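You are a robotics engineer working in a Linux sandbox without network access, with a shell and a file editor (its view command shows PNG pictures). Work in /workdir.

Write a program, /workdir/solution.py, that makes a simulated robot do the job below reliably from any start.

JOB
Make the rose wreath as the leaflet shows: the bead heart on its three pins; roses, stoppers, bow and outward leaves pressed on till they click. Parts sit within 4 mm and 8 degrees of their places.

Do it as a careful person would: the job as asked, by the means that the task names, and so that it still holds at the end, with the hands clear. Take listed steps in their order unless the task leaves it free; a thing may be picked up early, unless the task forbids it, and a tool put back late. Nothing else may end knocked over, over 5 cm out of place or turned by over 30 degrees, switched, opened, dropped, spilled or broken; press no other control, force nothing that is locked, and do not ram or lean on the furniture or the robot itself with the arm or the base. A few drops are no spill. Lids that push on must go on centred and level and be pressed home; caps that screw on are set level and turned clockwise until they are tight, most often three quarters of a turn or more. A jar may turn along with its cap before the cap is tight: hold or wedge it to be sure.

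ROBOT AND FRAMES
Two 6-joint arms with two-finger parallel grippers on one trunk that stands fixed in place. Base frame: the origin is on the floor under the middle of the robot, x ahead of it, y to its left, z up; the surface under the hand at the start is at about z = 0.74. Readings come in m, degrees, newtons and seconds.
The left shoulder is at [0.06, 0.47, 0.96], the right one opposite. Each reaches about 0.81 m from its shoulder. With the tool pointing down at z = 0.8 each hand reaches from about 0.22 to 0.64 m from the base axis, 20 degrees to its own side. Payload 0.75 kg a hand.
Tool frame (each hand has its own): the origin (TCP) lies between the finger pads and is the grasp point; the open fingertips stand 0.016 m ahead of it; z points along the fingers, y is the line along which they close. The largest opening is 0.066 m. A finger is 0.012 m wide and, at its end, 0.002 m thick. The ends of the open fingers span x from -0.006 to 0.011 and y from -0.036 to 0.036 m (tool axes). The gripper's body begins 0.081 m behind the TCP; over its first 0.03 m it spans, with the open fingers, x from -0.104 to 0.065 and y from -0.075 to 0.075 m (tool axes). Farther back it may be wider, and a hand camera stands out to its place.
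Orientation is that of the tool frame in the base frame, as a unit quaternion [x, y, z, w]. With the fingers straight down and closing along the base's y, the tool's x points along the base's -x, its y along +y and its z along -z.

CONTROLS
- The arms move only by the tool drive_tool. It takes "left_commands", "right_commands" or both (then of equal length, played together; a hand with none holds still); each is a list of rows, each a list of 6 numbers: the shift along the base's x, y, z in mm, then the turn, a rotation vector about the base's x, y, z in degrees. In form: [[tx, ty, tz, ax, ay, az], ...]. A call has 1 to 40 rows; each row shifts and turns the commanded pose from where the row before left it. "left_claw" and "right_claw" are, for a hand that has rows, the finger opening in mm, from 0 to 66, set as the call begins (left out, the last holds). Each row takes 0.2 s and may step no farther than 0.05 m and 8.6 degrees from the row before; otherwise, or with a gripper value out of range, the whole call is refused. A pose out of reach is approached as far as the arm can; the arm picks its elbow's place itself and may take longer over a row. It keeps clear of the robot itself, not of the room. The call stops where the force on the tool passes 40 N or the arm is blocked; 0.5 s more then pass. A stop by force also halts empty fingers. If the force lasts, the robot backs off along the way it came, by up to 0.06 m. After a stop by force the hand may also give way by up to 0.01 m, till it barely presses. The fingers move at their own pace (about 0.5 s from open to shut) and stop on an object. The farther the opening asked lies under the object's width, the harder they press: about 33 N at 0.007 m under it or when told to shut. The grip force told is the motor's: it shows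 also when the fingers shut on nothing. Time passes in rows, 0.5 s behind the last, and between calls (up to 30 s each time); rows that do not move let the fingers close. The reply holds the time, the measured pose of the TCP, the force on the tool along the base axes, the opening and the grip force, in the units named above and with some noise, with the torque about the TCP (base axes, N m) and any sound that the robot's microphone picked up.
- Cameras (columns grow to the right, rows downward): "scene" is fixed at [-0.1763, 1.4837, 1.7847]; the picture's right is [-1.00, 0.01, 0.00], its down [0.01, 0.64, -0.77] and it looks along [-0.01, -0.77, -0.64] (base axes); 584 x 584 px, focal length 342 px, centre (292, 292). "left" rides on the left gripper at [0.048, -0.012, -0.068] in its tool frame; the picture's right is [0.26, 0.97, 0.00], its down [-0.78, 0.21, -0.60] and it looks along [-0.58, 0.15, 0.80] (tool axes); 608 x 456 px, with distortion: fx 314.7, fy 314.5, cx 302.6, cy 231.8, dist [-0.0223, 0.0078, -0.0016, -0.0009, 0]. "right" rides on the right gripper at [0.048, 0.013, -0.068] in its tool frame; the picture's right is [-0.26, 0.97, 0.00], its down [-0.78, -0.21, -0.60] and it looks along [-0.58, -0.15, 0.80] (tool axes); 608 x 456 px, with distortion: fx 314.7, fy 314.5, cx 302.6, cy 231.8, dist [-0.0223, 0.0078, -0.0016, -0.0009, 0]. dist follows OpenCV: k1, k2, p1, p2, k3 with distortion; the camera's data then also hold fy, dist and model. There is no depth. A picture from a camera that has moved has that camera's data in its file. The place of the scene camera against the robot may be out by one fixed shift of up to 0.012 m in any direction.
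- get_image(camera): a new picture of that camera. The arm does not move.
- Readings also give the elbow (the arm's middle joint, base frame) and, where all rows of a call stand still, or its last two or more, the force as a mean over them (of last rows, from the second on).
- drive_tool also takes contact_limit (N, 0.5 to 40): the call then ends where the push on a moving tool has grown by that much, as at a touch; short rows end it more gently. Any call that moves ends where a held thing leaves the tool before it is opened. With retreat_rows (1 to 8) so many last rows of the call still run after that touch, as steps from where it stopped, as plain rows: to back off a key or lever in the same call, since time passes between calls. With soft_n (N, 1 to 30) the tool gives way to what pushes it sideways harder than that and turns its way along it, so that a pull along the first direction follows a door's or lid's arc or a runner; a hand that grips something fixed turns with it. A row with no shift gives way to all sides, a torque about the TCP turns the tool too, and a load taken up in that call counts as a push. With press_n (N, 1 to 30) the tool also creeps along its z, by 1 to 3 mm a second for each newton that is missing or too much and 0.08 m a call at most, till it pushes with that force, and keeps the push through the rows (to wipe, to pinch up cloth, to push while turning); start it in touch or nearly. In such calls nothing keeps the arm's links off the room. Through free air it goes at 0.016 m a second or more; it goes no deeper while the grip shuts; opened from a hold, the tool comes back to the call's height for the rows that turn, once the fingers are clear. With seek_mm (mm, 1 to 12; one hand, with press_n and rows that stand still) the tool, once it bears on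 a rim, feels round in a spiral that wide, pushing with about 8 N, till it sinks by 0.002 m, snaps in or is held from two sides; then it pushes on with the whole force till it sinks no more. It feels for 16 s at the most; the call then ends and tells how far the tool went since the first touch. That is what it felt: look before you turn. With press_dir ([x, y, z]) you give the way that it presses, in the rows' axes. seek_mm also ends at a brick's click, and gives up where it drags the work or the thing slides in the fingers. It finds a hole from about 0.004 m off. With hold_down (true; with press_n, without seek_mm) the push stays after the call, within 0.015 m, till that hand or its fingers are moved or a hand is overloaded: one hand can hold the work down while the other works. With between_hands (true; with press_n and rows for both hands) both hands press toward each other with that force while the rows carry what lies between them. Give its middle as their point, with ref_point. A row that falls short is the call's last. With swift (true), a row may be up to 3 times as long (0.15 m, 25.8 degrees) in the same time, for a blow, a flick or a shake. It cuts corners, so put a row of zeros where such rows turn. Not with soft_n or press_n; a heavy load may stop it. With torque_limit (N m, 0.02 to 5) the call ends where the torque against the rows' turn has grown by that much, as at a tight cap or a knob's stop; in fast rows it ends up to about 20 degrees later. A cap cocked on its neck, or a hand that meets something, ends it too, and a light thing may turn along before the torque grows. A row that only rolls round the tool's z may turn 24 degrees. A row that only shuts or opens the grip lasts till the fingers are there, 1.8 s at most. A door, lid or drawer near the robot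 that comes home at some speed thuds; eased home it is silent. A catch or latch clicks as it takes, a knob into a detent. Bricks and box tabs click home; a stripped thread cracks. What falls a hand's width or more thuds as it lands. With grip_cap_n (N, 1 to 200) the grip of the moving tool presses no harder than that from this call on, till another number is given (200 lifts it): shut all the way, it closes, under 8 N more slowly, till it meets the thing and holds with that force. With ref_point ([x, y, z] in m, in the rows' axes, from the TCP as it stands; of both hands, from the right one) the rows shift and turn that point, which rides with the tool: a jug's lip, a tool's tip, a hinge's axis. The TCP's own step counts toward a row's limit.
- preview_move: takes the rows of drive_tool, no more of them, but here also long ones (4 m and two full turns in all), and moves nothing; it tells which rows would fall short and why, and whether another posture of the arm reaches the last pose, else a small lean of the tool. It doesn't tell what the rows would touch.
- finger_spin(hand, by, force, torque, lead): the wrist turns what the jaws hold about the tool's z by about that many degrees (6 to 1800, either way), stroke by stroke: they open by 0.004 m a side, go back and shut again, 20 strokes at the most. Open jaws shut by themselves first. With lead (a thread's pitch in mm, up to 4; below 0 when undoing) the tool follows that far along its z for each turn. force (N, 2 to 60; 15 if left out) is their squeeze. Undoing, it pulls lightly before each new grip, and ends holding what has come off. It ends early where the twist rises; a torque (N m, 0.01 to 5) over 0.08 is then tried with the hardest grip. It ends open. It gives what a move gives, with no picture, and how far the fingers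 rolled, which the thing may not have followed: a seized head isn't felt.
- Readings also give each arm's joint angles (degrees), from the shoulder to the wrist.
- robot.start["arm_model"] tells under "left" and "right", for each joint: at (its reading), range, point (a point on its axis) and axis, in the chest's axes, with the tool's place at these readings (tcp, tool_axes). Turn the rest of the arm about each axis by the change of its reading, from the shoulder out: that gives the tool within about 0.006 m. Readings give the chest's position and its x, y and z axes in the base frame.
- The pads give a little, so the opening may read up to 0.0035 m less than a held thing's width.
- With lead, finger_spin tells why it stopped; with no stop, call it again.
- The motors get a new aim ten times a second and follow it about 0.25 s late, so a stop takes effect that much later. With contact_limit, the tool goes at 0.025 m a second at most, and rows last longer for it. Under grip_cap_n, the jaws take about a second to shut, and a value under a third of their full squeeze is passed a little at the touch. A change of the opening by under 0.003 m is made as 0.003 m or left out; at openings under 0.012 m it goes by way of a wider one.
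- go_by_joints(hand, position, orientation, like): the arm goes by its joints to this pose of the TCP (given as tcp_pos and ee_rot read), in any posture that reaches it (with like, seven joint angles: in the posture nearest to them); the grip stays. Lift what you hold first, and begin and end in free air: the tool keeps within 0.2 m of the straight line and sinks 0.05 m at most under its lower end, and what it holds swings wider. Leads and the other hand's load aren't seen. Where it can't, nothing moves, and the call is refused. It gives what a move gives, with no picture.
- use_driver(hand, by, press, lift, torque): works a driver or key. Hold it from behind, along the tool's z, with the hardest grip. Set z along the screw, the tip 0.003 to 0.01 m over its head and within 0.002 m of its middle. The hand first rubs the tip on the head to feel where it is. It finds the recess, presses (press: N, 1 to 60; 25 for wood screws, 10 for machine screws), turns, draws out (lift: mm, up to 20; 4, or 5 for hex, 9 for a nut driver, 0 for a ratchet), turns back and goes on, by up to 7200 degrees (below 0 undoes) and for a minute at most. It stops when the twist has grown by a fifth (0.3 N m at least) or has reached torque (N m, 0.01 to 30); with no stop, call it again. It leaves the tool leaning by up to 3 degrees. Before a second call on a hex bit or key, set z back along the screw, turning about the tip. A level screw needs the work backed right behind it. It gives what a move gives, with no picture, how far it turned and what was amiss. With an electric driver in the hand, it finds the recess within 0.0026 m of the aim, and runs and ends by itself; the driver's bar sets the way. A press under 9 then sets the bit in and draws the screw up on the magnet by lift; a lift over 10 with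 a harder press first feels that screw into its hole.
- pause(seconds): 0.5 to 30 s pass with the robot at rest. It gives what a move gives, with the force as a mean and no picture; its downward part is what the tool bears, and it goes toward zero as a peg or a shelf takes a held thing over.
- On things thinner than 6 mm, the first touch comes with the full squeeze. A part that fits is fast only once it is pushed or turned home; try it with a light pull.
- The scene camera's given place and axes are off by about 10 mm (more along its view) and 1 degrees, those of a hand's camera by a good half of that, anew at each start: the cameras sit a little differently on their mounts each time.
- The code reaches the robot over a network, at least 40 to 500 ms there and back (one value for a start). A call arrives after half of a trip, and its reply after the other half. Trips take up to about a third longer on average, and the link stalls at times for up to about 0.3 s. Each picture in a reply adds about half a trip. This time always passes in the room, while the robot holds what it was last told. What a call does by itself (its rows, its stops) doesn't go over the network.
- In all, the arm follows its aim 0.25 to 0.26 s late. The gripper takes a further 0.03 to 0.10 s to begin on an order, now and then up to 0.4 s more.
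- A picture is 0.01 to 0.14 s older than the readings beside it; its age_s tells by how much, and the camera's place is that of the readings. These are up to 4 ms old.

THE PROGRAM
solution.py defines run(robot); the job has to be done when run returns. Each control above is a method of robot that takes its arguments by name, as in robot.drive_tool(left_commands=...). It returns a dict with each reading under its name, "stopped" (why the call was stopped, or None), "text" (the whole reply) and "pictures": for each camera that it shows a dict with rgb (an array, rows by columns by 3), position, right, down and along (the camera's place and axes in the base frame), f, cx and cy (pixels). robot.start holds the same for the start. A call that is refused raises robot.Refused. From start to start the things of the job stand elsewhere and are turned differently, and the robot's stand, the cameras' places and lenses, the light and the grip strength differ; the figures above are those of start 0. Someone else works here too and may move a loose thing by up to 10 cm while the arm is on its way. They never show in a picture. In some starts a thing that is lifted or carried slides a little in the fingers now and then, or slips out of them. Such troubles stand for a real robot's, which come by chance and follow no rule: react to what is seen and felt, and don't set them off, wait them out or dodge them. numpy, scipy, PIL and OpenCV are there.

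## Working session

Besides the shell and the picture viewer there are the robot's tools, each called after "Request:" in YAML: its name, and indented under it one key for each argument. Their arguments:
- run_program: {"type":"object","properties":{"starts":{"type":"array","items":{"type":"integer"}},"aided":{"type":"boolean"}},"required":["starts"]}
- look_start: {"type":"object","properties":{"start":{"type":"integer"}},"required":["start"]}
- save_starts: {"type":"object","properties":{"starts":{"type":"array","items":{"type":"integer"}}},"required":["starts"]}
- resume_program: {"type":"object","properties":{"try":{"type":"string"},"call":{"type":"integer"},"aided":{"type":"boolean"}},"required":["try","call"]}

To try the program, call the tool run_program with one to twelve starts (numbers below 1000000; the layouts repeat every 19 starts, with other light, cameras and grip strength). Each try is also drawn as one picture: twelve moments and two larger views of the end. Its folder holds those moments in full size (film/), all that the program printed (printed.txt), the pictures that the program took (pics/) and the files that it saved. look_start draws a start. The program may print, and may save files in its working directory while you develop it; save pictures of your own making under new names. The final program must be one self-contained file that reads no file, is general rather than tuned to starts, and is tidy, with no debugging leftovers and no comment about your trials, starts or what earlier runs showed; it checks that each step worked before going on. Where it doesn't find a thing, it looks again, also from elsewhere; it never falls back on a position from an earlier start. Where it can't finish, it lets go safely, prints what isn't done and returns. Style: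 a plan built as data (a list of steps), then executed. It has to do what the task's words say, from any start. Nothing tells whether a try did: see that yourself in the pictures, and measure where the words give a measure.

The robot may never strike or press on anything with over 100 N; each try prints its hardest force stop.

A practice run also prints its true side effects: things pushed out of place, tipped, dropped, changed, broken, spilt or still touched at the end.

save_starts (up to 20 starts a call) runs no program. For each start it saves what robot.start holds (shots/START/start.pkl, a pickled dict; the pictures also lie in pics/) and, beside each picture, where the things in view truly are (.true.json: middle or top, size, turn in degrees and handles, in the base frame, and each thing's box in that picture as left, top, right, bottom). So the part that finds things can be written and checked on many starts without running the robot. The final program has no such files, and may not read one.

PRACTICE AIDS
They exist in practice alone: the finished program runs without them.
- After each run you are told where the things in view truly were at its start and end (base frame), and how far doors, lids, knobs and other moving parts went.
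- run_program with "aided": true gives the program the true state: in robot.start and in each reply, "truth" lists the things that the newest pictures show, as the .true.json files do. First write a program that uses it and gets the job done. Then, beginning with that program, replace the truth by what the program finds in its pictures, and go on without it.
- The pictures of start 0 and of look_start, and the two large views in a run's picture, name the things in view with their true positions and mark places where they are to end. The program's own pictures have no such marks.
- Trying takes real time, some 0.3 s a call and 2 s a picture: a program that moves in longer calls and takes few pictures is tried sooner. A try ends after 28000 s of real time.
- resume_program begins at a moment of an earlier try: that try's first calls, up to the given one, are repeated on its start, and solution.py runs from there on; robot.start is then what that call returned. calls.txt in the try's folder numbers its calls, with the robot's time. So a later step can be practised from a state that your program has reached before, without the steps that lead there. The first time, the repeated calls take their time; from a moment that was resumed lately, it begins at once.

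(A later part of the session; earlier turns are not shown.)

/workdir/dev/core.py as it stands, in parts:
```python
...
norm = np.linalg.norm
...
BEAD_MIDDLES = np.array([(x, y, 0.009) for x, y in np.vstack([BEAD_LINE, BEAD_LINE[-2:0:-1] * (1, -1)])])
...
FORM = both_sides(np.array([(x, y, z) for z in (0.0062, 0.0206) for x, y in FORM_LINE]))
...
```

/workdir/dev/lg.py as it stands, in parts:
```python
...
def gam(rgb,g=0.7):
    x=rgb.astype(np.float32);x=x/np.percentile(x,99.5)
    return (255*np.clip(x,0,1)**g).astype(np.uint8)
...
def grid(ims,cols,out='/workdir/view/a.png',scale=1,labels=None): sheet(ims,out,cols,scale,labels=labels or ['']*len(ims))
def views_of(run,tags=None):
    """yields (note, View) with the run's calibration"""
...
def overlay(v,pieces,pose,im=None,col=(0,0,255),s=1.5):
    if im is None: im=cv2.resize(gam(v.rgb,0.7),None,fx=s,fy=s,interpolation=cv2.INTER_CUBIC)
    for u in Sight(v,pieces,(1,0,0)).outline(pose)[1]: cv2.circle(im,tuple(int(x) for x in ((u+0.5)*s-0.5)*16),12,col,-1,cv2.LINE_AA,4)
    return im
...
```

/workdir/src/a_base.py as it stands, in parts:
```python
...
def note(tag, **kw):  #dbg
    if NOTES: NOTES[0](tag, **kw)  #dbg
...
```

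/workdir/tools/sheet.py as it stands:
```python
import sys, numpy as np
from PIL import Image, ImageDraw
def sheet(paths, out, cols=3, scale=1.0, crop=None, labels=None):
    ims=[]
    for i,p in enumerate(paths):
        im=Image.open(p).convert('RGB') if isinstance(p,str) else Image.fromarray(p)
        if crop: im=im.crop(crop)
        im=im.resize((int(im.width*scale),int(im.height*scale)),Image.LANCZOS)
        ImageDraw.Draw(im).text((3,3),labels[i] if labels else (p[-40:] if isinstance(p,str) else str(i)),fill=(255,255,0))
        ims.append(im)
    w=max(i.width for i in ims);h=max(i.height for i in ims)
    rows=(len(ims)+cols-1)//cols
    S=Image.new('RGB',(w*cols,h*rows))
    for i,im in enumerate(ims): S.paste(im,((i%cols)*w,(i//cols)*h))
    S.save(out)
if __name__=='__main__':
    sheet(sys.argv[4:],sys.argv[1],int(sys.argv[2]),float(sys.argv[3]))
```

```bash
cd /workdir && python3 dev/brief.py 017 | cut -c1-260
```

```text
== 017_start11 END cpu 55.739942254 wall 1193.4193017482758 calls 742
295 pink[-19.0, 28.0] l [229.  35.] c1.44 l0.0 dabs1  0.4/4q0.2 0.5/5q0.2
458 bead[0.0, 0.0] l [340. 431.] c6.18 l0.0 dabs0 watch4 
   dabs [4, 1, 1, 1, 1, 1, 1, 1, 1, 1, 1, 1, 1, 1, 1, 1, 1, 4, 1]
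== 017_start12 END cpu 55.364315395 wall 1207.3744258880615 calls 715
415 bead[0.0, 0.0] l [336. 428.] c6.57 l10.0 dabs0 watch4 
   dabs [1, 1, 1, 1, 1, 2, 1, 1, 2, 1, 1, 1, 1, 3, 1, 1, 1, 3, 1]
== 017_start13 END cpu 241.802430301 wall 4372.097336053848 calls 1914
409 bead[0.0, 0.0] l [353. 433.] c6.21 l0.0 dabs0   the left arm was stopped on its way call 418 [('stopped in row 6 (left hand): the held thing left the tool; the commanded pose is now the meas
448 bead[0.0, 0.0] l [362. 444.] c6.21 l0.0 dabs0 watch17  the bead heart did not go on its pins call 560 [(None, 'snap', 0.066, [0.326, 0.038, 0.931]), (None, 'snap', 0.0132, [0.425, 0.211, 0.784])]
591 bead[0.0, 0.0] l [447. 439.] c7.97 l0.0 dabs0   the left arm was stopped on its way call 600 [('stopped in row 25 (left hand): the held thing left the tool; the commanded pose is now the mea
629 bead[0.0, 0.0] r [468. -91.] c6.55 l10.0 dabs0 watch4 
753 stopper[-46.0, -85.0] l [548. 386.] c11.06 l0.0 via dabs0   the fingers did not get down to the stopper call 762 [(None, 'snapthud', 0.0328, [0.546, 0.386, 0.758])]
996 leaf[39.3, -150.1] r [324. -12.] c0.05 l0.0 dabs5  0.2/0q0.4 0.3/0q0.4 9.3/0q0.3 9.3/0q0.3 the leaf sprig did not go on its peg call 1070 [(None, '', 0.0147, [0.354, -0.501, 0.786])]
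1101 leaf[39.3, -150.1] r [320. -18.] c0.05 l0.0 dabs3  0.4/0q0.8 1.2/0q0.7 0.0/0q0.0 0.2/0q0.0 the leaf sprig did not go on its peg call 1167 [(None, '', 0.0147, [0.345, -0.496, 0.781])]
1199 leaf[39.3, -150.1] r [313. -15.] c3.05 l0.0 dabs3  0.4/0q0.5 0.3/0q0.5 0.0/0q0.0 0.0/0q0.0 the leaf sprig did not go on its peg call 1272 [(None, '', 0.015, [0.342, -0.506, 0.787])]
1303 leaf[39.3, -150.1] r [307. -12.] c3.05 l0.0 dabs2  1.2/0q0.8 1.3/0q0.7 0.0/0q0.0 0.0/0q0.0 the form is no longer where it was call 1359 [(None, '', 0.0143, [0.371, -0.529, 0.837])]
1389 leaf[39.3, -150.1] r [310. -11.] c4.57 l10.0 dabs3  0.0/0q0.0 0.4/0q0.3 8.1/0q0.3 8.4/0q0.2 the leaf sprig did not go on its peg call 1458 [(None, '', 0.015, [0.335, -0.508, 0.786])]
1489 leaf[39.3, -150.1] r [309. -11.] c4.13 l22.0 dabs18  0.4/0q0.3 0.7/6q0.7 0.0/0q0.0 0.0/0q0.1 the leaf sprig did not go on its peg call 1578 [(None, '', 0.0147, [0.342, -0.505, 0.798])]
1609 leaf[39.3, -150.1] r [308.  -3.] c5.96 l0.0 dabs6  0.5/0q0.6 0.2/0q0.6 2.2/0q0.1 4.5/0q0.1 the leaf sprig did not go on its peg call 1684 [(None, '', 0.0145, [0.343, -0.505, 0.788])]
1714 leaf[39.3, -150.1] r [305.  -4.] c5.64 l0.0 dabs3  0.2/0q0.6 0.2/0q0.9 0.0/0q0.0 0.0/0q0.0 the leaf sprig did not go on its peg call 1783 [(None, '', 0.0147, [0.339, -0.51, 0.789])]
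1814 leaf[39.3, -150.1] r [305.  -2.] c5.34 l0.0 dabs9  0.4/0q0.8 0.4/0q0.8 0.9/0q0.0 3.4/0q0.1 the leaf sprig did not go on its peg call 1900 [(None, '', 0.0147, [0.331, -0.513, 0.781])] eaf sprig
   dabs [1, 1, 2, 1, 1, 1, 1, 1, 1, 1, 1, 1, 1, 1, 1, 1, 1, 5, 3, 3, 2, 3, 18, 6, 3, 9]
== 017_start14 END cpu 71.815307131 wall 1288.6538705825806 calls 752
134 cream[82.0, 36.0] l [ 286. -154.] c3.46 l22.0 dabs0   the cream rose is no longer where it was call 138 [(None, '', 0.06, [0.274, -0.125, 0.813])]
448 bead[0.0, 0.0] l [337. 434.] c6.55 l10.0 dabs0 watch4 
   dabs [1, 1, 1, 1, 1, 1, 1, 1, 1, 2, 2, 1, 1, 1, 1, 1, 1, 3, 1]
== 017_start16 END cpu 91.083849297 wall 1542.4783136844635 calls 807
114 red[30.0, -27.0] r [ 224. -372.] c0.27 l0.0 dabs0   the fingers did not get down to the red rose call 122 [(None, 'snap', 0.06, [0.221, -0.372, 0.799])]
390 pink[78.0, -91.0] r [ 220. -248.] c0.09 l0.0 dabs1   no pink rose is in sight and in reach call 416 [(None, 'snap', 0.0515, [0.442, -0.076, 0.85])]
495 bead[0.0, 0.0] l [294. 374.] c6.96 l10.0 dabs0 watch4 
   dabs [1, 1, 4, 1, 3, 1, 1, 1, 3, 1, 2, 1, 1, 1, 1, 1, 1, 1, 1]
== 017_start19 END cpu 60.298705333 wall 1538.5226938724518 calls 927
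468 bead[0.0, 0.0] l [366. 517.] c6.49 l10.0 dabs0 watch4 
881 bow[-126.0, 0.0] l [277.  32.] c6.31 l0.0 dabs1  0.4/0q0.2 0.5/0q0.2
   dabs [1, 1, 1, 1, 1, 1, 1, 1, 1, 1, 1, 1, 1, 1, 1, 1, 1, 2, 1]
== 017_start2 END cpu 103.853477396 wall 1956.157611131668 calls 1073
517 bead[0.0, 0.0] l [327. 429.] c6.2 l0.0 dabs0 watch17  the bead heart did not go on its pins call 628 [(None, 'snap', 0.066, [0.353, 0.03, 0.936]), (None, 'snap', 0.013, [0.474, 0.248, 0.812])]
659 bead[0.0, 0.0] l [431. 342.] c22.68 l14.0 dabs0 watch6 
844 leaf[140.7, 97.9] r [357.  20.] c5.93 l27.0 dabs7  
   dabs [1, 1, 1, 2, 1, 1, 1, 1, 1, 2, 2, 1, 1, 1, 7, 1, 2, 1, 1]
== 017_start8 END cpu 197.319868517 wall 861.36496925354 calls 521
185 cream[82.0, -36.0] r [ 360. -238.] c2.4 l22.0 dabs0   the cream rose is no longer where it was call 189 [(None, 'snap', 0.0599, [0.361, -0.222, 0.825])]
217 cream[82.0, -36.0] r [ 350. -172.] c2.39 l22.0 dabs1   no cream rose is in sight and in reach call 243 [(None, 'snap', 0.0514, [0.451, 0.022, 0.853])] no cream rose is in sight and in reach call 271 [(None, 'snap', 0.0659, [0.231, 0.182, 1.025])] no cream 
   dabs [2, 1, 1, 1]
```

```bash
cd /workdir && awk '/^bead heart \[/{c++} c>=1' runs/017_start13/out.txt | head -120 | cut -c1-250
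```

```text
bead heart [0.0, 0.0] left from [352.58, 432.67] cost 6.21 lean 0.0 via None call 409
   inspect [-0.29, 0.63] 0.9 325
   at [-0.28, 0.2, 0.79] 1
   shut [0.08, 0.04, -0.13] [-0.23, 0.29, -0.03] 0.85 w 13.2 g 25.2 grip [72.83, -114.95, 21.02]
bead heart: the left arm was stopped on its way
TROUBLE the left arm was stopped on its way call 418 [('stopped in row 6 (left hand): the held thing left the tool; the commanded pose is now the measured one', 'snap', 0.0, [0.416, 0.53, 0.875])]
   form [0.41, -0.85] 0.11 q 0.8 621
survey {'red rose': [], 'cream rose': [], 'pink rose': [], 'bead heart': [[362.0, 444.0]], 'leaf sprig': [[541.0, 356.0], [216.0, 344.0], [546.0, 486.0], [288.0, 186.0]], 'bow': [[368.0, -130.0]], 'stopper': [[568.0, 298.0], [518.0, 276.0], [428.0, 3
bead heart [0.0, 0.0] left from [362.34, 444.17] cost 6.21 lean 0.0 via None call 448
   inspect [-0.3, 1.04] 0.84 305
   at [-0.37, -0.35, -0.68] 1
   shut [0.6, -0.22, -0.15] [-0.26, 0.29, 0.09] 0.85 w 13.2 g 24.9 grip [71.76, -115.52, 20.58]
   watch [-5.0, 6.55, 34.23] [-7.98, -15.14, 2.01] q 0.69 600
   form [-0.54, 0.02] 0.1 q 0.07 187
   form [9.36, 1.03] 0.03 q 0.1 198
   form [5.7, 9.0] 0.15 q 0.11 260
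   form [-7.55, 10.43] -0.13 q 0.11 188
   form [-8.05, 0.82] 0.37 q 0.1 165
   form [-8.25, -11.36] -0.07 q 0.07 143
   form [5.66, -10.47] 0.14 q 0.09 188
     seen [[5.04, 13.31, 53.68], [8.73, 18.72, 36.67], [9.65, 23.26, -2.3]]
     lower 30.0 [[1.18, -1.85, 32.46], [1.35, -1.52, 31.57], [1.01, -1.52, 32.24]] [-1.82, 2.19, 1.64]
   watch [-12.73, 9.29, 50.59] [-11.7, -25.53, 2.22] q 0.72 643
   form [1.47, 0.58] 0.04 q 0.08 172
   form [13.34, -0.89] 0.26 q 0.12 144
   form [8.05, 10.02] 0.11 q 0.06 261
   form [-3.85, 8.79] 0.09 q 0.09 179
   form [-9.15, -0.11] 0.13 q 0.12 167
   form [-4.73, -8.06] 0.05 q 0.1 167
   form [7.32, -10.74] 0.28 q 0.12 131
     seen [[2.59, -1.62, 33.81], [4.19, -0.47, 15.34], [5.44, 0.46, -2.3]]
     lower 24.0 [[-1.35, -1.14, 38.35], [-0.27, -0.41, 22.9], [1.16, 0.58, 4.71]] [1.5, 0.32, -2.61]
     lower 9.0 [[0.31, -1.2, 28.06], [1.32, -0.59, 12.74], [2.95, 0.46, -6.09]] [-0.73, 2.5, 1.64]
   watch [-12.85, 8.18, 48.77] [-12.17, -23.07, 1.1] q 0.84 628
   form [1.57, -0.44] 0.04 q 0.11 154
   form [12.75, -1.69] 0.22 q 0.12 141
   form [8.25, 8.97] 0.06 q 0.06 259
   form [-4.12, 7.67] 0.12 q 0.08 152
   form [-9.61, -1.73] 0.09 q 0.13 152
   form [-1.64, -10.71] 0.3 q 0.08 145
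   form [4.44, -9.04] 0.03 q 0.13 129
     seen [[1.82, 0.34, 24.42], [0.82, -2.09, 16.37], [4.63, -1.03, -2.18]]
     lower 30.0 [[0.98, -1.42, 34.28], [0.95, -1.49, 33.49], [1.02, -1.49, 34.15]] [-1.9, 0.7, 1.21]
   watch [-23.79, 12.24, 64.93] [-16.28, -32.9, 0.84] q 0.72 649
   form [1.72, -1.21] 0.09 q 0.1 176
   form [13.21, -2.3] 0.19 q 0.1 142
   form [6.95, 9.3] -0.01 q 0.06 220
   form [-2.62, 9.04] 0.21 q 0.05 182
   form [-10.14, -1.63] 0.06 q 0.12 164
   form [-2.5, -10.17] 0.23 q 0.08 164
   form [4.88, -7.76] 0.1 q 0.09 148
     seen [[3.12, -0.27, 32.73], [3.58, -0.92, 16.5], [6.49, 0.1, -1.78]]
     lower 24.0 [[-0.54, -0.48, 38.3], [-0.36, -1.21, 24.69], [2.34, -0.21, 6.5]] [1.3, -0.49, -2.79]
     lower 24.0 [[-2.29, -1.87, 40.03], [-0.8, -0.23, 25.1], [-0.5, 0.63, 8.04]] [0.69, -0.64, -2.59]
     lower 24.0 [[-2.06, -1.22, 40.21], [-0.77, 0.14, 26.02], [-0.26, 0.99, 8.99]] [0.15, -0.71, -2.32]
     lower 24.0 [[-0.7, -1.13, 40.3], [0.44, -0.21, 25.25], [1.5, 0.66, 8.07]] [-1.32, 0.47, 0.52]
     lower 9.0 [[0.38, -0.44, 25.51], [1.34, 0.26, 11.15], [2.68, 1.24, -7.02]] [-1.79, 1.1, 1.17]
   watch [-23.29, 11.06, 62.31] [-16.74, -29.49, -0.37] q 0.85 630
   form [0.71, -0.76] 0.01 q 0.11 156
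   form [12.08, -1.96] 0.15 q 0.14 139
   form [8.2, 8.13] 0.06 q 0.07 228
   form [-4.0, 7.78] 0.14 q 0.07 160
   form [-9.95, -1.53] 0.05 q 0.14 149
   form [-2.27, -10.44] 0.29 q 0.08 141
   form [3.84, -8.62] 0.05 q 0.12 133
     seen [[1.94, 1.08, 20.71], [1.04, -0.87, 16.26], [3.89, 0.06, -1.17]]
     lower 30.0 [[2.8, 1.12, 32.4], [2.29, 0.08, 31.57], [3.33, 0.08, 31.34]] [-1.92, 1.23, 1.24]
   watch [-35.79, 14.15, 74.36] [-20.15, -37.99, -1.61] q 0.83 626
   form [1.58, -1.02] 0.08 q 0.08 183
   form [13.11, -2.4] 0.12 q 0.11 152
   form [5.94, 9.65] -0.0 q 0.1 220
   form [-3.25, 8.16] 0.18 q 0.06 192
   form [-9.78, -1.05] 0.07 q 0.1 171
   form [-5.45, -9.96] -0.01 q 0.1 168
   form [10.23, -9.78] 0.42 q 0.07 152
     seen [[6.87, 3.45, 30.95], [5.04, -1.52, 16.93], [11.77, -0.58, 0.47]]
     lower 24.0 [[0.73, 0.96, 36.03], [1.09, 0.49, 21.78], [3.16, 1.17, 6.8]] [1.38, -0.7, -3.06]
     lower 24.0 [[-0.4, -0.38, 39.4], [0.71, 0.33, 23.45], [1.57, 0.89, 9.76]] [2.34, -0.68, -2.97]
     lower 9.0 [[-0.58, -1.24, 27.27], [0.48, -0.54, 11.74], [1.4, 0.06, -2.51]] [-1.31, 1.13, 1.3]
   watch [-37.25, 13.71, 74.44] [-20.49, -36.92, -2.63] q 0.86 634
   form [1.69, -1.47] 0.05 q 0.11 153
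   form [12.57, -2.39] 0.18 q 0.13 140
   form [7.69, 8.49] 0.01 q 0.06 263
   form [-2.9, 8.57] 0.24 q 0.07 159
   form [-10.14, -1.41] 0.09 q 0.12 147
   form [-2.65, -10.34] 0.22 q 0.08 143
   form [4.03, -9.4] -0.01 q 0.13 130
     seen [[1.11, 0.1, 23.88], [0.72, -1.47, 12.35], [3.64, -0.78, -2.57]]
     lower 30.0 [[1.72, -0.89, 33.55], [1.58, -1.16, 32.33], [1.85, -1.16, 33.13]] [-2.29, 1.4, 1.44]
   watch [-51.92, 18.54, 85.3] [-24.55, -44.34, -4.47] q 0.85 630
   form [1.27, -1.44] 0.04 q 0.1 178
   form [12.11, -2.28] 0.07 q 0.11 149
   form [5.96, 9.3] 0.01 q 0.1 221
   form [-2.97, 9.72] 0.24 q 0.07 186
   form [-9.9, -1.23] 0.06 q 0.1 162
   form [-5.94, -9.61] -0.03 q 0.1 163
   form [5.37, -7.41] 0.11 q 0.08 159
     seen [[6.27, 2.4, 28.24], [4.13, -2.67, 18.02], [10.6, -1.71, 1.3]]
     lower 24.0 [[-0.63, -0.31, 34.39], [0.07, 0.21, 22.2], [0.8, 0.76, 8.68]] [1.17, 0.25, -2.89]
     lower 9.0 [[0.12, -0.93, 24.21], [0.88, -0.31, 11.86], [1.55, 0.24, -1.85]] [-1.81, 1.23, 1.75]
   watch [-53.49, 18.1, 84.63] [-24.69, -44.2, -5.41] q 0.86 630
   form [1.61, -1.62] 0.01 q 0.11 157
   form [12.16, -2.56] 0.12 q 0.12 142
   form [6.93, 10.22] -0.04 q 0.05 265
   form [-6.82, 11.42] -0.04 q 0.1 151
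   form [-9.84, -1.28] 0.1 q 0.1 147
   form [-3.84, -10.64] 0.08 q 0.1 145
   form [4.24, -9.55] 0.01 q 0.12 131
     seen [[1.94, 0.63, 23.15], [1.43, -1.09, 12.24], [4.42, -0.43, -2.36]]
     lower 30.0 [[-1.08, -0.24, 32.79], [-0.72, 0.48, 31.98], [-1.44, 0.48, 32.37]] [-4.19, 1.64, 1.75]
   watch [-69.12, 21.91, 91.09] [-28.73, -49.29, -8.78] q 0.85 630
   form [1.17, -1.08] 0.08 q 0.1 152
   form [12.67, -2.79] 0.16 q 0.12 140
   form [6.12, 9.03] 0.02 q 0.1 219
   form [-2.01, 9.41] 0.29 q 0.1 156
   form [-9.82, -1.5] 0.13 q 0.1 159
   form [-5.68, -9.12] -0.09 q 0.12 150
   form [4.87, -8.42] 0.07 q 0.09 134
     seen [[5.75, 4.07, 24.44], [2.45, -2.91, 21.78], [10.04, -1.9, 5.01]]
     lower 24.0 [[0.93, 0.7, 31.65], [0.69, -0.32, 22.23], [2.51, 0.05, 11.22]] [0.37, 0.19, -2.42]
```

View /workdir/runs/017_start13/film.png

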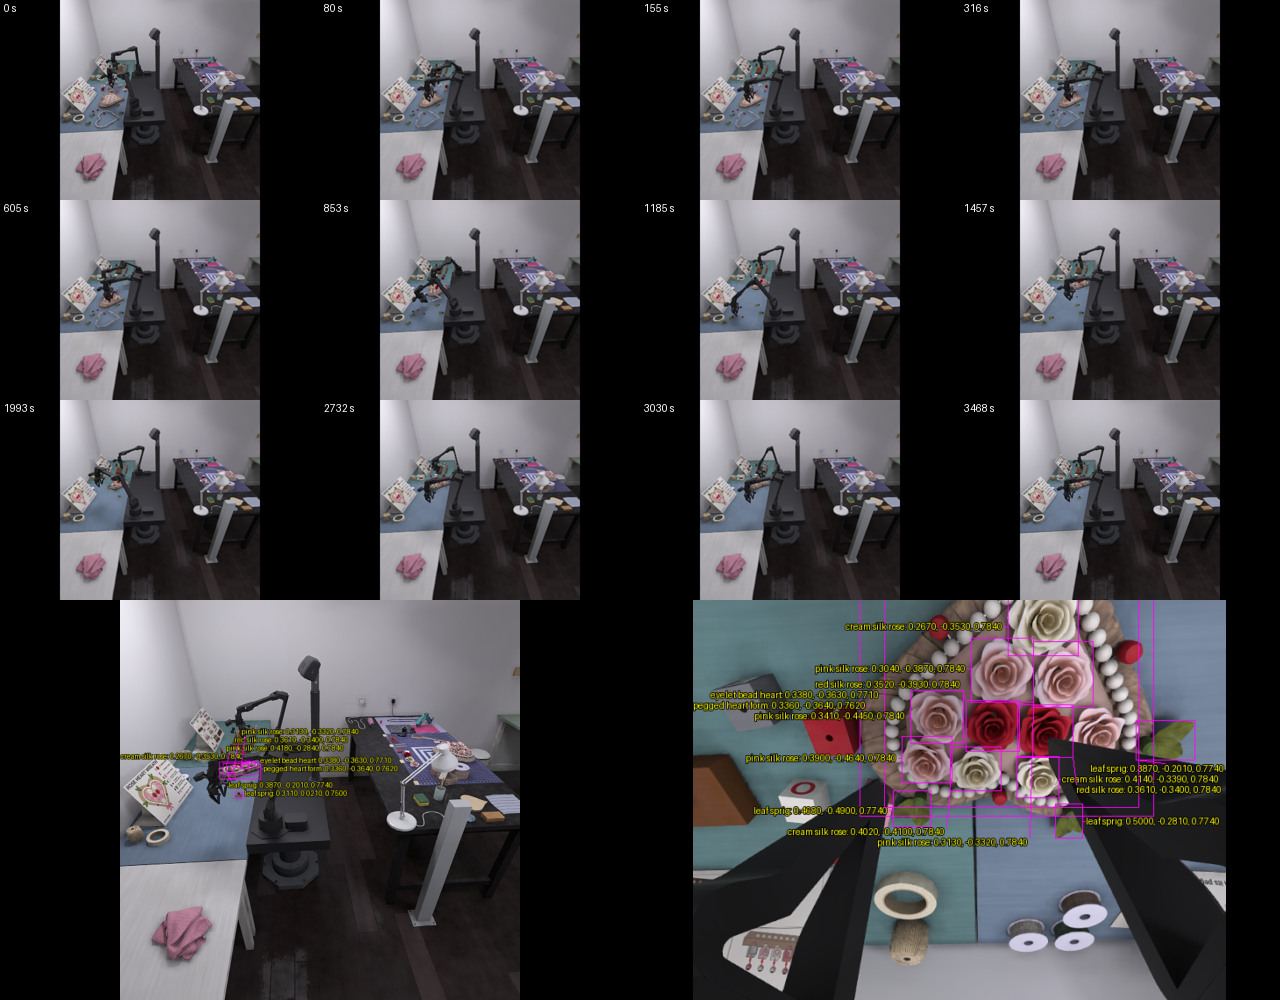

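```bash
cd /workdir && cat dev/lg.py; cat dev/an48.py; awk '/^bead heart \[/{c++} c>=1' runs/017_start2/out.txt | grep -v "   form" | head -24 | cut -c1-200; awk '/^bead heart \[/{c++} c>=1' runs/017_start2/out.txt | grep  "   form" | head -3
```

```text
import sys,pickle,glob,os
sys.path.insert(0,'/workdir/dev');sys.path.insert(0,'/workdir/tools')
from core import *
from sheet import sheet
np.set_printoptions(precision=4,suppress=True,linewidth=200)
class Fake:
    def __init__(s,start): s.start=start
def load(run):
    path=glob.glob(f'/workdir/runs/{run}*/log.pkl')[0] if not os.path.exists(f'/workdir/runs/{run}/log.pkl') else f'/workdir/runs/{run}/log.pkl'
    log=pickle.load(open(path,'rb'))
    files=sorted([f for f in glob.glob(os.path.dirname(path)+'/pics/*.png') if int(os.path.basename(f).split('_')[0])>0],key=lambda f:int(os.path.basename(f).split('_')[0]))
    for f,r in zip(files,[r for n,kw,r in log if n=='get_image']): r['file']=f
    r=Fake(log[0][2]);arms={h:Arm(r,h) for h in HANDS}
    return log,arms
def pic(reply):
    c,p=next(iter(reply['pictures'].items()));p=dict(p)
    if p['rgb'] is None: p['rgb']=np.array(Image.open(reply['file']).convert('RGB'))
    if p['rgb'].ndim<3: p['rgb']=cv2.imdecode(p['rgb'],1)
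    return c,p
def gam(rgb,g=0.7):
    x=rgb.astype(np.float32);x=x/np.percentile(x,99.5)
    return (255*np.clip(x,0,1)**g).astype(np.uint8)
from PIL import Image,ImageDraw
def plot(series,title='',size=(330,220),equal=False):
    """series: list of (x,y,colour or list of colours,line)"""
    im=Image.new('RGB',size,'white');d=ImageDraw.Draw(im)
    X=np.concatenate([np.ravel(s[0]) for s in series]);Y=np.concatenate([np.ravel(s[1]) for s in series])
    x0,x1,y0,y1=X.min(),X.max()+1e-9,Y.min(),Y.max()+1e-9
    if equal:
        s=max((x1-x0)/(size[0]-50),(y1-y0)/(size[1]-35));x1=x0+s*(size[0]-50);y1=y0+s*(size[1]-35)
    f=lambda x,y:(40+(x-x0)/(x1-x0)*(size[0]-50),size[1]-18-(y-y0)/(y1-y0)*(size[1]-35))
    def ticks(a,b):
        st=10**np.floor(np.log10((b-a)/2.5));st*=max([k for k in(1,2,5) if (b-a)/(st*k)>=2.5]);return np.arange(np.ceil(a/st),np.floor(b/st)+1)*st
    for t in ticks(x0,x1): d.line([f(t,y0),f(t,y1)],fill=(220,220,220));d.text((f(t,y0)[0]-8,size[1]-14),f'{t:.4g}',fill='black')
    for t in ticks(y0,y1): d.line([f(x0,t),f(x1,t)],fill=(220,220,220) if abs(t)>1e-12 else (120,120,120));d.text((1,f(x0,t)[1]-5),f'{t:.4g}',fill='black')
    for s in series:
        P=[f(x,y) for x,y in zip(s[0],s[1])]
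        if len(s)>3 and s[3]: d.line(P,fill=s[2])
        for i,(x,y) in enumerate(P): d.ellipse([x-1.5,y-1.5,x+1.5,y+1.5],fill=s[2] if isinstance(s[2],(str,tuple)) else s[2][i])
    d.text((45,1),title,fill='black');return np.array(im)
def grid(ims,cols,out='/workdir/view/a.png',scale=1,labels=None): sheet(ims,out,cols,scale,labels=labels or ['']*len(ims))
def views_of(run,tags=None):
    """yields (note, View) with the run's calibration"""
    log,arms=load(run);out=[];form=None
    for n,kw,r in log:
        if n=='note' and kw['tag']=='calib':
            for a,e in zip(arms.values(),kw['errors']): a.set_errors(e)
            form=kw['form']
    note={}
    for n,kw,r in log:
        if n in('drive_tool','pause','go_by_joints'):
            for a in arms.values(): a.reply=r
        elif n=='note' and kw['tag'] not in('aim','calib'): note=kw
        elif n=='get_image':
            if tags is None or note.get('tag') in tags:
                c,p=pic(r)
                if c in arms: v=View(arms[c],p);v.truth=r.get('truth');v.n=r.get('n');v.note=note;out.append(v)
            note={}
    return out,arms,form
def draw(v,pts,col=(0,255,0),im=None,s=2,g=0.7,r=1):
    if im is None: im=cv2.resize(gam(v.rgb,g),None,fx=s,fy=s,interpolation=cv2.INTER_CUBIC)
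    for u in v.project(pts).reshape(-1,2): cv2.circle(im,tuple(int(x) for x in np.clip((u+0.5)*s-0.5,-1e4,1e4)*16),r*16,col,-1,cv2.LINE_AA,4)
    return im
def truth_conv(form,truth):
    c=np.array([t for t in truth if 'form' in t['name']][0]['centre'])
    return lambda t:level(*apply(form,[t['centre'][0]-c[0]+0.012,t['centre'][1]-c[1],0]),rad(t['yaw'])+yaw_of(form))
def ortho(v,M,z,half=0.04,n=200):
    g=(np.arange(n)+0.5)/n*2*half-half;X,Y=np.meshgrid(g,-g)
    return sample(v.rgb,v.project(apply(M,np.stack([X,Y,X*0+z],-1))))
def closeups(run,name):
    V,arms,form=views_of(run,('close','survey'));conv=truth_conv(form,sum([v.truth for v in V],[]));out=[]
    for v in V:
        if v.note['tag']=='close' and name in v.note['name']:
            c=[t for t in v.truth if t['name']==v.note['name'].replace('_part','')]
            if c:
                t=min(c,key=lambda t:norm(conv(t)[:3,3]-v.note['p']));v.part=conv(t);v.t=t;v.run=run;out.append(v)
    return out
def overlay(v,pieces,pose,im=None,col=(0,0,255),s=1.5):
    if im is None: im=cv2.resize(gam(v.rgb,0.7),None,fx=s,fy=s,interpolation=cv2.INTER_CUBIC)
    for u in Sight(v,pieces,(1,0,0)).outline(pose)[1]: cv2.circle(im,tuple(int(x) for x in ((u+0.5)*s-0.5)*16),12,col,-1,cv2.LINE_AA,4)
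    return im
def crop(im,v,p,half,s=1.5):
    c=np.clip((v.project(p)*s).astype(int),-200,1100)+600;h=int(half*s);return np.pad(im,((600,900),(600,900),(0,0)))[c[1]-h:c[1]+h,c[0]-h:c[0]+h]
_load=load
def load(run):
    log,arms=_load(run)
    if int(run[:3])<17:
        for h,a in arms.items():
            st=log[0][2];told=frame(Rotation.from_matrix(np.transpose(st["arm_model"][h]["tool_axes"])).as_matrix(),st[h+"_tcp_pos"])
            a.told_mount=inv(told)@camera_pose(st["pictures"][h]);a.camera_shift=np.zeros(3);a.set_errors(a.errors)
    return log,arms
from lg import *
ims=[];labs=[]
for run,lo,hi,k in(('014_start19',765,850,5),('014_start16',592,680,4)):
  V,arms,form=views_of(run,('carried','hover','shut'))
  for v in [v for v in V if lo<v.n<hi][:k]:
        s=0.8
        im=cv2.resize(gam(v.rgb,0.7),None,fx=s,fy=s,interpolation=cv2.INTER_AREA)
        if v.note['tag']=='carried': im=overlay(v,LOOKS[v.note['kind']].pieces,v.tool@v.note['grip'],im,s=s)
        ims.append(im);labs.append(str(v.n))
grid(ims,3,labels=labs)
bead heart [0.0, 0.0] left from [326.58, 428.85] cost 6.2 lean 0.0 via None call 517
   inspect [-1.55, 0.53] 0.91 266
   at [-0.88, -0.34, -0.14] 1
   shut [1.08, 0.15, 0.12] [0.21, 0.08, 0.29] 0.84 w 13.0 g 33.7 grip [72.06, -114.89, 19.37]
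   watch [-16.54, -1.51, 36.07] [-7.22, -15.99, -3.93] q 0.41 462
     seen [[18.01, 18.74, 57.04], [14.98, 7.56, 32.18], [32.38, 12.27, -1.05]]
     lower 30.0 [[-0.01, -1.15, 30.61], [0.25, -0.63, 31.97], [-0.28, -0.64, 32.1]] [-4.25, 2.21, 1.07]
   watch [-35.88, -4.04, 49.76] [-6.11, -30.5, -7.59] q 0.54 469
     seen [[11.48, 6.45, 42.51], [9.98, -6.33, 5.52], [24.11, -5.24, -0.02]]
     lower 24.0 [[-1.42, 0.1, 48.76], [2.2, -0.8, 11.69], [3.81, -0.73, 9.2]] [1.78, -0.21, -2.38]
     lower 24.0 [[-2.73, -1.06, 50.02], [2.01, -0.2, 11.77], [1.72, -0.2, 9.85]] [3.79, -0.04, -2.23]
     lower 24.0 [[-2.87, -1.05, 50.6], [1.84, -0.32, 12.15], [1.6, -0.32, 10.57]] [3.6, -0.13, -2.08]
     lower 24.0 [[-3.72, -0.71, 50.32], [0.49, -0.44, 13.15], [0.77, -0.42, 11.23]] [-2.71, 1.69, 0.0]
     lower 9.0 [[-2.58, -0.86, 36.81], [1.7, -0.34, -0.14], [1.73, -0.33, -2.07]] [-1.9, 1.98, 1.3]
   watch [-45.52, -5.74, 48.72] [-8.23, -35.29, -11.68] q 0.82 481
     seen [[4.51, 5.85, 43.64], [5.82, -4.35, -0.83], [19.22, -3.12, -11.05]]
     lower 30.0 [[0.99, -2.64, 33.52], [1.37, -1.88, 30.86], [0.6, -1.9, 32.4]] [-0.96, 0.58, 0.78]
   watch [-63.49, -2.36, 60.27] [-13.11, -44.59, -15.07] q 0.84 472
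     seen [[8.0, 2.5, 31.04], [5.9, -4.12, 14.01], [14.74, -2.64, -4.32]]
     lower 24.0 [[-1.93, 0.52, 35.39], [-0.94, 1.07, 19.57], [0.35, 1.84, 3.9]] [2.8, -0.61, -2.77]
     lower 24.0 [[-1.5, 0.21, 38.91], [-0.36, 0.9, 22.21], [0.82, 1.62, 6.97]] [2.85, -0.62, -2.98]
     lower 9.0 [[-0.71, -1.24, 31.19], [0.87, -0.01, 12.74], [1.43, 0.55, -0.86]] [-2.06, 2.37, 1.97]
   watch [-66.04, -1.92, 61.07] [-14.04, -43.59, -16.29] q 0.83 488
     seen [[1.25, 0.38, 26.44], [1.27, -0.72, 12.94], [4.1, 0.2, -3.69]]
   form [1.39, -2.24] 1.54 q 0.15 267
   form [11.95, -1.19] 1.51 q 0.15 265
   form [5.91, 9.37] 1.65 q 0.15 261
```

```bash
cd /workdir && cat > dev/an54.py <<'EOF'
from lg import *
ims=[];labs=[]
for run in('017_start13','017_start2','017_start12'):
  V,arms,form=views_of(run,('watch','shut'))
  W=[v for v in V if v.note['tag']=='watch']
  n0=W[0].n
  for v in [[v for v in V if v.note['tag']=='shut' and v.n<n0][-1]]+W[:2]:
        s=0.7
        im=cv2.resize(gam(v.rgb,0.7),None,fx=s,fy=s,interpolation=cv2.INTER_AREA)
        if v.note['tag']=='watch': im=overlay(v,FORM,v.note['form'],im,s=s)
        ims.append(im);labs.append(run+' '+str(v.n))
grid(ims,3,labels=labs)
EOF
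cd dev && python3 an54.py
```

```text
(no output)
```

View /workdir/view/a.png

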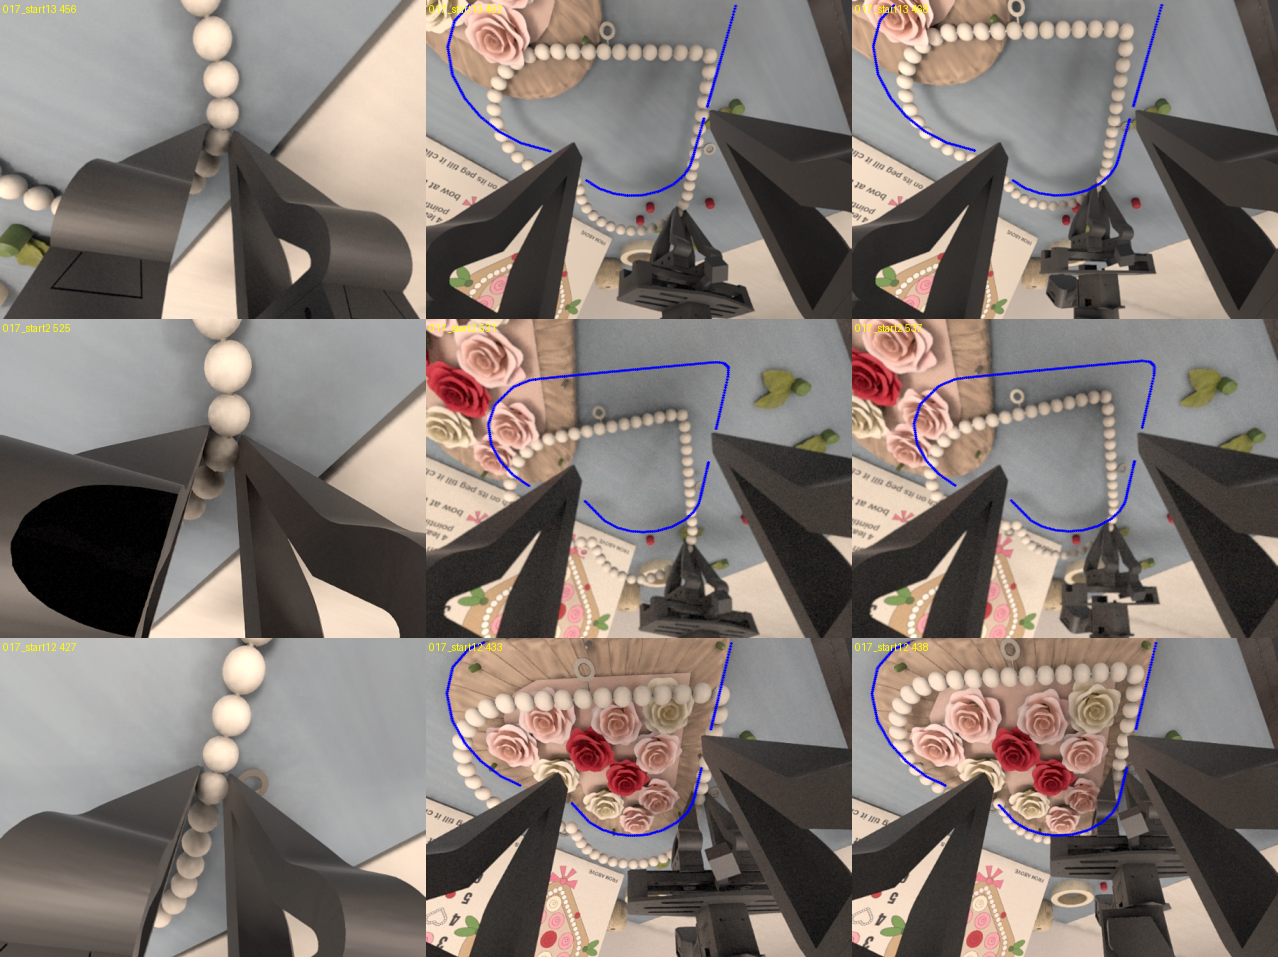

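```bash
cd /workdir && for f in runs/01[1-7]*/out.txt; do echo "== $f"; awk '/^bead heart \[/{p=1;n=0} /^stopper \[/{p=0} p&&/^bead heart \[|   shut/{print} p&&/   watch/&&n<2{print;n++}' $f | cut -c1-170 | head -5; done 2>/dev/null | grep -v "^$" | grep -B1 -A0 -E "bead|shut|watch" | grep -v "^--"; python3 - <<'EOF'
import sys;sys.path.insert(0,'/workdir/dev')
from core import *
np.set_printoptions(precision=1,suppress=True,linewidth=200)
print(BEAD_MIDDLES.mean(0)*1e3)
for i,(before,(x,y,_),after) in enumerate(zip(np.roll(BEAD_MIDDLES,1,0),BEAD_MIDDLES,np.roll(BEAD_MIDDLES,-1,0))):
    if y<0: continue
    along=(after-before)/norm(after-before);d=BEAD_MIDDLES.mean(0)-(x,y,0)
    print(i,round(x*1e3),round(y*1e3),'lever',round(d@along*1e3),'across',round(np.cross(along,d)[2]*1e3),round(norm(after-before)*1e3,1))
EOF
```

```text
== runs/011_start0/out.txt
bead heart [0.0, 0.0] left from [365.71, 516.87] cost 5.73 lean 7.0 via None call 562
bead heart [0.0, 0.0] left from [365.76, 516.76] cost 5.73 lean 7.0 via None call 585
bead heart [0.0, 0.0] left from [365.75, 516.99] cost 5.73 lean 7.0 via None call 608
bead heart [0.0, 0.0] left from [365.79, 516.88] cost 5.73 lean 7.0 via None call 631
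bead heart [0.0, 0.0] left from [365.75, 516.97] cost 5.73 lean 7.0 via None call 654
== runs/011_start2/out.txt
bead heart [0.0, 0.0] left from [326.13, 427.78] cost 0.02 lean 0.0 via None call 487
bead heart [0.0, 0.0] left from [326.01, 427.81] cost 0.02 lean 0.0 via None call 510
bead heart [0.0, 0.0] left from [326.1, 427.84] cost 0.02 lean 0.0 via None call 533
bead heart [0.0, 0.0] left from [326.11, 427.81] cost 0.02 lean 0.0 via None call 556
bead heart [0.0, 0.0] left from [326.14, 427.7] cost 0.02 lean 0.0 via None call 579
== runs/011_start3/out.txt
bead heart [0.0, 0.0] left from [357.58, 412.54] cost 5.68 lean 0.0 via None call 856
bead heart [0.0, 0.0] left from [357.7, 412.64] cost 5.68 lean 0.0 via None call 879
bead heart [0.0, 0.0] left from [357.59, 412.51] cost 5.68 lean 0.0 via None call 902
bead heart [0.0, 0.0] left from [357.69, 412.72] cost 5.68 lean 0.0 via None call 925
bead heart [0.0, 0.0] left from [357.77, 412.63] cost 5.68 lean 0.0 via None call 948
== runs/011_start4/out.txt
bead heart [0.0, 0.0] left from [338.29, 416.73] cost 0.02 lean 0.0 via None call 648
bead heart [0.0, 0.0] left from [338.34, 416.62] cost 0.02 lean 0.0 via None call 671
bead heart [0.0, 0.0] left from [338.24, 416.85] cost 0.02 lean 0.0 via None call 694
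bead heart [0.0, 0.0] left from [338.36, 416.82] cost 0.02 lean 0.0 via None call 717
bead heart [0.0, 0.0] left from [338.28, 416.79] cost 0.02 lean 0.0 via None call 740
== runs/014_start1/out.txt
bead heart [0.0, 0.0] left from [359.48, 330.92] cost 6.59 lean 10.0 via None call 398
   shut [0.03, 0.33, 0.11] [0.04, 0.18, 0.12] 0.9 w 13.0 g 33.0 grip [30.32, -74.18, 23.57]
bead heart [0.0, 0.0] left from [359.37, 334.68] cost 6.58 lean 10.0 via None call 426
   shut [0.04, -0.01, 0.09] [0.02, 0.16, -0.02] 0.91 w 13.0 g 32.8 grip [29.73, -74.38, 23.97]
   watch [0.22, 0.4, 0.32] [-0.15, -0.49, 0.2] q 0.8 595
== runs/014_start11/out.txt
bead heart [0.0, 0.0] left from [339.7, 431.27] cost 6.19 lean 0.0 via None call 991
   shut [-0.08, -0.68, 0.08] [0.07, 0.22, 0.35] 0.8 w 13.0 g 32.2 grip [73.09, -115.74, 18.34]
   watch [0.72, 1.32, 2.3] [-0.11, -1.28, 0.38] q 0.8 664
   watch [0.31, 0.81, 1.6] [-0.03, -1.68, 0.39] q 0.88 641
== runs/014_start16/out.txt
bead heart [0.0, 0.0] left from [293.4, 374.25] cost 6.98 lean 10.0 via None call 412
   shut [-0.24, -0.15, 0.21] [0.24, 0.19, 0.13] 0.83 w 13.0 g 32.8 grip [28.46, -74.6, 24.95]
   watch [0.4, 0.52, -0.71] [-0.29, -1.33, 0.15] q 0.78 606
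   watch [0.65, -0.26, -0.59] [-0.11, -0.71, 0.2] q 0.87 560
== runs/014_start19/out.txt
bead heart [0.0, 0.0] left from [367.02, 517.14] cost 6.5 lean 10.0 via None call 699
   shut [0.47, 0.02, 0.12] [0.12, 0.13, 0.3] 0.88 w 13.0 g 32.8 grip [28.77, -74.85, 24.73]
   watch [0.71, 1.4, 0.12] [-0.06, -0.94, 0.14] q 0.69 426
   watch [0.4, 0.4, -0.16] [-0.24, -0.69, 0.16] q 0.81 413
== runs/014_start8/out.txt
bead heart [0.0, 0.0] left from [354.93, 415.2] cost 6.81 lean 10.0 via None call 430
   shut [0.15, 0.41, -0.2] [-0.47, 0.22, 0.18] 0.87 w 12.9 g 30.1 grip [29.36, -74.09, 23.41]
   watch [-0.16, 1.14, 1.06] [-0.25, -0.68, 0.09] q 0.78 546
   watch [-0.61, 0.26, 0.78] [-0.25, -0.75, 0.0] q 0.88 536
== runs/014_start9/out.txt
bead heart [0.0, 0.0] left from [347.35, 421.51] cost 6.85 lean 10.0 via None call 408
   shut [-0.33, 0.45, 0.06] [0.03, 0.15, 0.06] 0.81 w 13.0 g 32.6 grip [31.01, -73.77, 25.45]
   watch [-0.42, 0.58, 0.83] [-0.04, -0.5, -0.09] q 0.8 607
   watch [-0.76, 0.01, 0.31] [0.14, -0.58, -0.14] q 0.88 558
== runs/017_start11/out.txt
bead heart [0.0, 0.0] left from [339.53, 430.87] cost 6.18 lean 0.0 via None call 458
   shut [0.64, 0.35, 0.12] [0.12, 0.18, 0.08] 0.8 w 13.0 g 32.3 grip [72.68, -114.89, 20.3]
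   watch [0.01, 0.63, 1.88] [0.03, -1.46, 0.16] q 0.81 675
   watch [-0.05, 0.53, 3.01] [-0.08, -1.91, 0.25] q 0.87 660
== runs/017_start12/out.txt
bead heart [0.0, 0.0] left from [335.7, 427.61] cost 6.57 lean 10.0 via None call 415
   shut [0.53, 0.73, -0.04] [-0.22, 0.27, 0.01] 0.89 w 13.0 g 32.7 grip [30.11, -74.21, 23.18]
   watch [-0.47, -0.35, 0.0] [-0.11, -0.68, 0.12] q 0.8 533
   watch [-0.78, -0.43, 0.72] [-0.03, -0.82, 0.01] q 0.88 531
== runs/017_start13/out.txt
bead heart [0.0, 0.0] left from [352.58, 432.67] cost 6.21 lean 0.0 via None call 409
   shut [0.08, 0.04, -0.13] [-0.23, 0.29, -0.03] 0.85 w 13.2 g 25.2 grip [72.83, -114.95, 21.02]
bead heart [0.0, 0.0] left from [362.34, 444.17] cost 6.21 lean 0.0 via None call 448
   shut [0.6, -0.22, -0.15] [-0.26, 0.29, 0.09] 0.85 w 13.2 g 24.9 grip [71.76, -115.52, 20.58]
   watch [-5.0, 6.55, 34.23] [-7.98, -15.14, 2.01] q 0.69 600
== runs/017_start14/out.txt
bead heart [0.0, 0.0] left from [337.34, 433.75] cost 6.55 lean 10.0 via None call 448
   shut [0.64, 0.26, -0.05] [-0.14, 0.08, 0.14] 0.88 w 12.9 g 32.9 grip [29.49, -74.22, 23.84]
   watch [-0.28, -0.04, 0.24] [-0.58, -0.43, 0.01] q 0.77 583
   watch [-0.53, 0.21, 0.79] [-0.49, -0.63, -0.07] q 0.86 565
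== runs/017_start16/out.txt
bead heart [0.0, 0.0] left from [293.82, 374.07] cost 6.96 lean 10.0 via None call 495
   shut [-0.37, -0.55, 0.17] [0.2, 0.16, -0.25] 0.85 w 13.0 g 32.8 grip [30.51, -73.83, 25.03]
   watch [0.43, -0.43, -0.55] [-0.21, -0.99, 0.07] q 0.8 584
   watch [0.32, -0.27, 0.19] [-0.28, -0.74, 0.1] q 0.86 564
== runs/017_start19/out.txt
bead heart [0.0, 0.0] left from [365.88, 517.16] cost 6.49 lean 10.0 via None call 468
   shut [0.36, 0.63, 0.14] [0.07, 0.22, 0.13] 0.89 w 13.0 g 34.0 grip [28.57, -74.1, 25.71]
   watch [-0.39, 0.05, -0.54] [0.38, -0.86, -0.03] q 0.73 397
   watch [-0.97, 0.13, -0.28] [-0.0, -0.8, 0.15] q 0.81 387
== runs/017_start2/out.txt
bead heart [0.0, 0.0] left from [326.58, 428.85] cost 6.2 lean 0.0 via None call 517
   shut [1.08, 0.15, 0.12] [0.21, 0.08, 0.29] 0.84 w 13.0 g 33.7 grip [72.06, -114.89, 19.37]
   watch [-16.54, -1.51, 36.07] [-7.22, -15.99, -3.93] q 0.41 462
   watch [-35.88, -4.04, 49.76] [-6.11, -30.5, -7.59] q 0.54 469
bead heart [0.0, 0.0] left from [430.9, 341.69] cost 22.68 lean 14.0 via None call 659
[34.3  0.   9. ]
0 -104 0 lever 0 across -138 23.4
1 -95 12 lever 77 across -105 29.6
2 -84 22 lever 70 across -98 30.1
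3 -73 33 lever 55 across -98 29.9
4 -62 43 lever 40 across -98 30.1
5 -52 53 lever 25 across -98 30.2
6 -41 64 lever 10 across -98 30.1
7 -30 74 lever -5 across -98 30.2
8 -19 85 lever -20 across -98 30.1
9 -8 95 lever -35 across -98 30.1
10 3 106 lever -48 across -99 30.2
11 14 116 lever -53 across -104 29.9
12 27 124 lever -47 across -114 29.7
13 41 128 lever -38 across -123 29.7
14 56 131 lever -26 across -130 29.7
15 71 130 lever -12 across -134 29.8
16 85 125 lever 2 across -135 29.8
17 98 118 lever 15 across -133 29.9
18 109 108 lever 28 across -129 29.9
19 118 96 lever 39 across -122 29.7
20 125 83 lever 49 across -112 29.8
21 128 68 lever 58 across -100 29.8
22 128 53 lever 62 across -88 29.9
23 125 38 lever 64 across -75 30.0
24 119 24 lever 64 across -60 29.9
25 110 12 lever 52 across -56 29.4
26 102 0 lever 0 across -68 25.0
```

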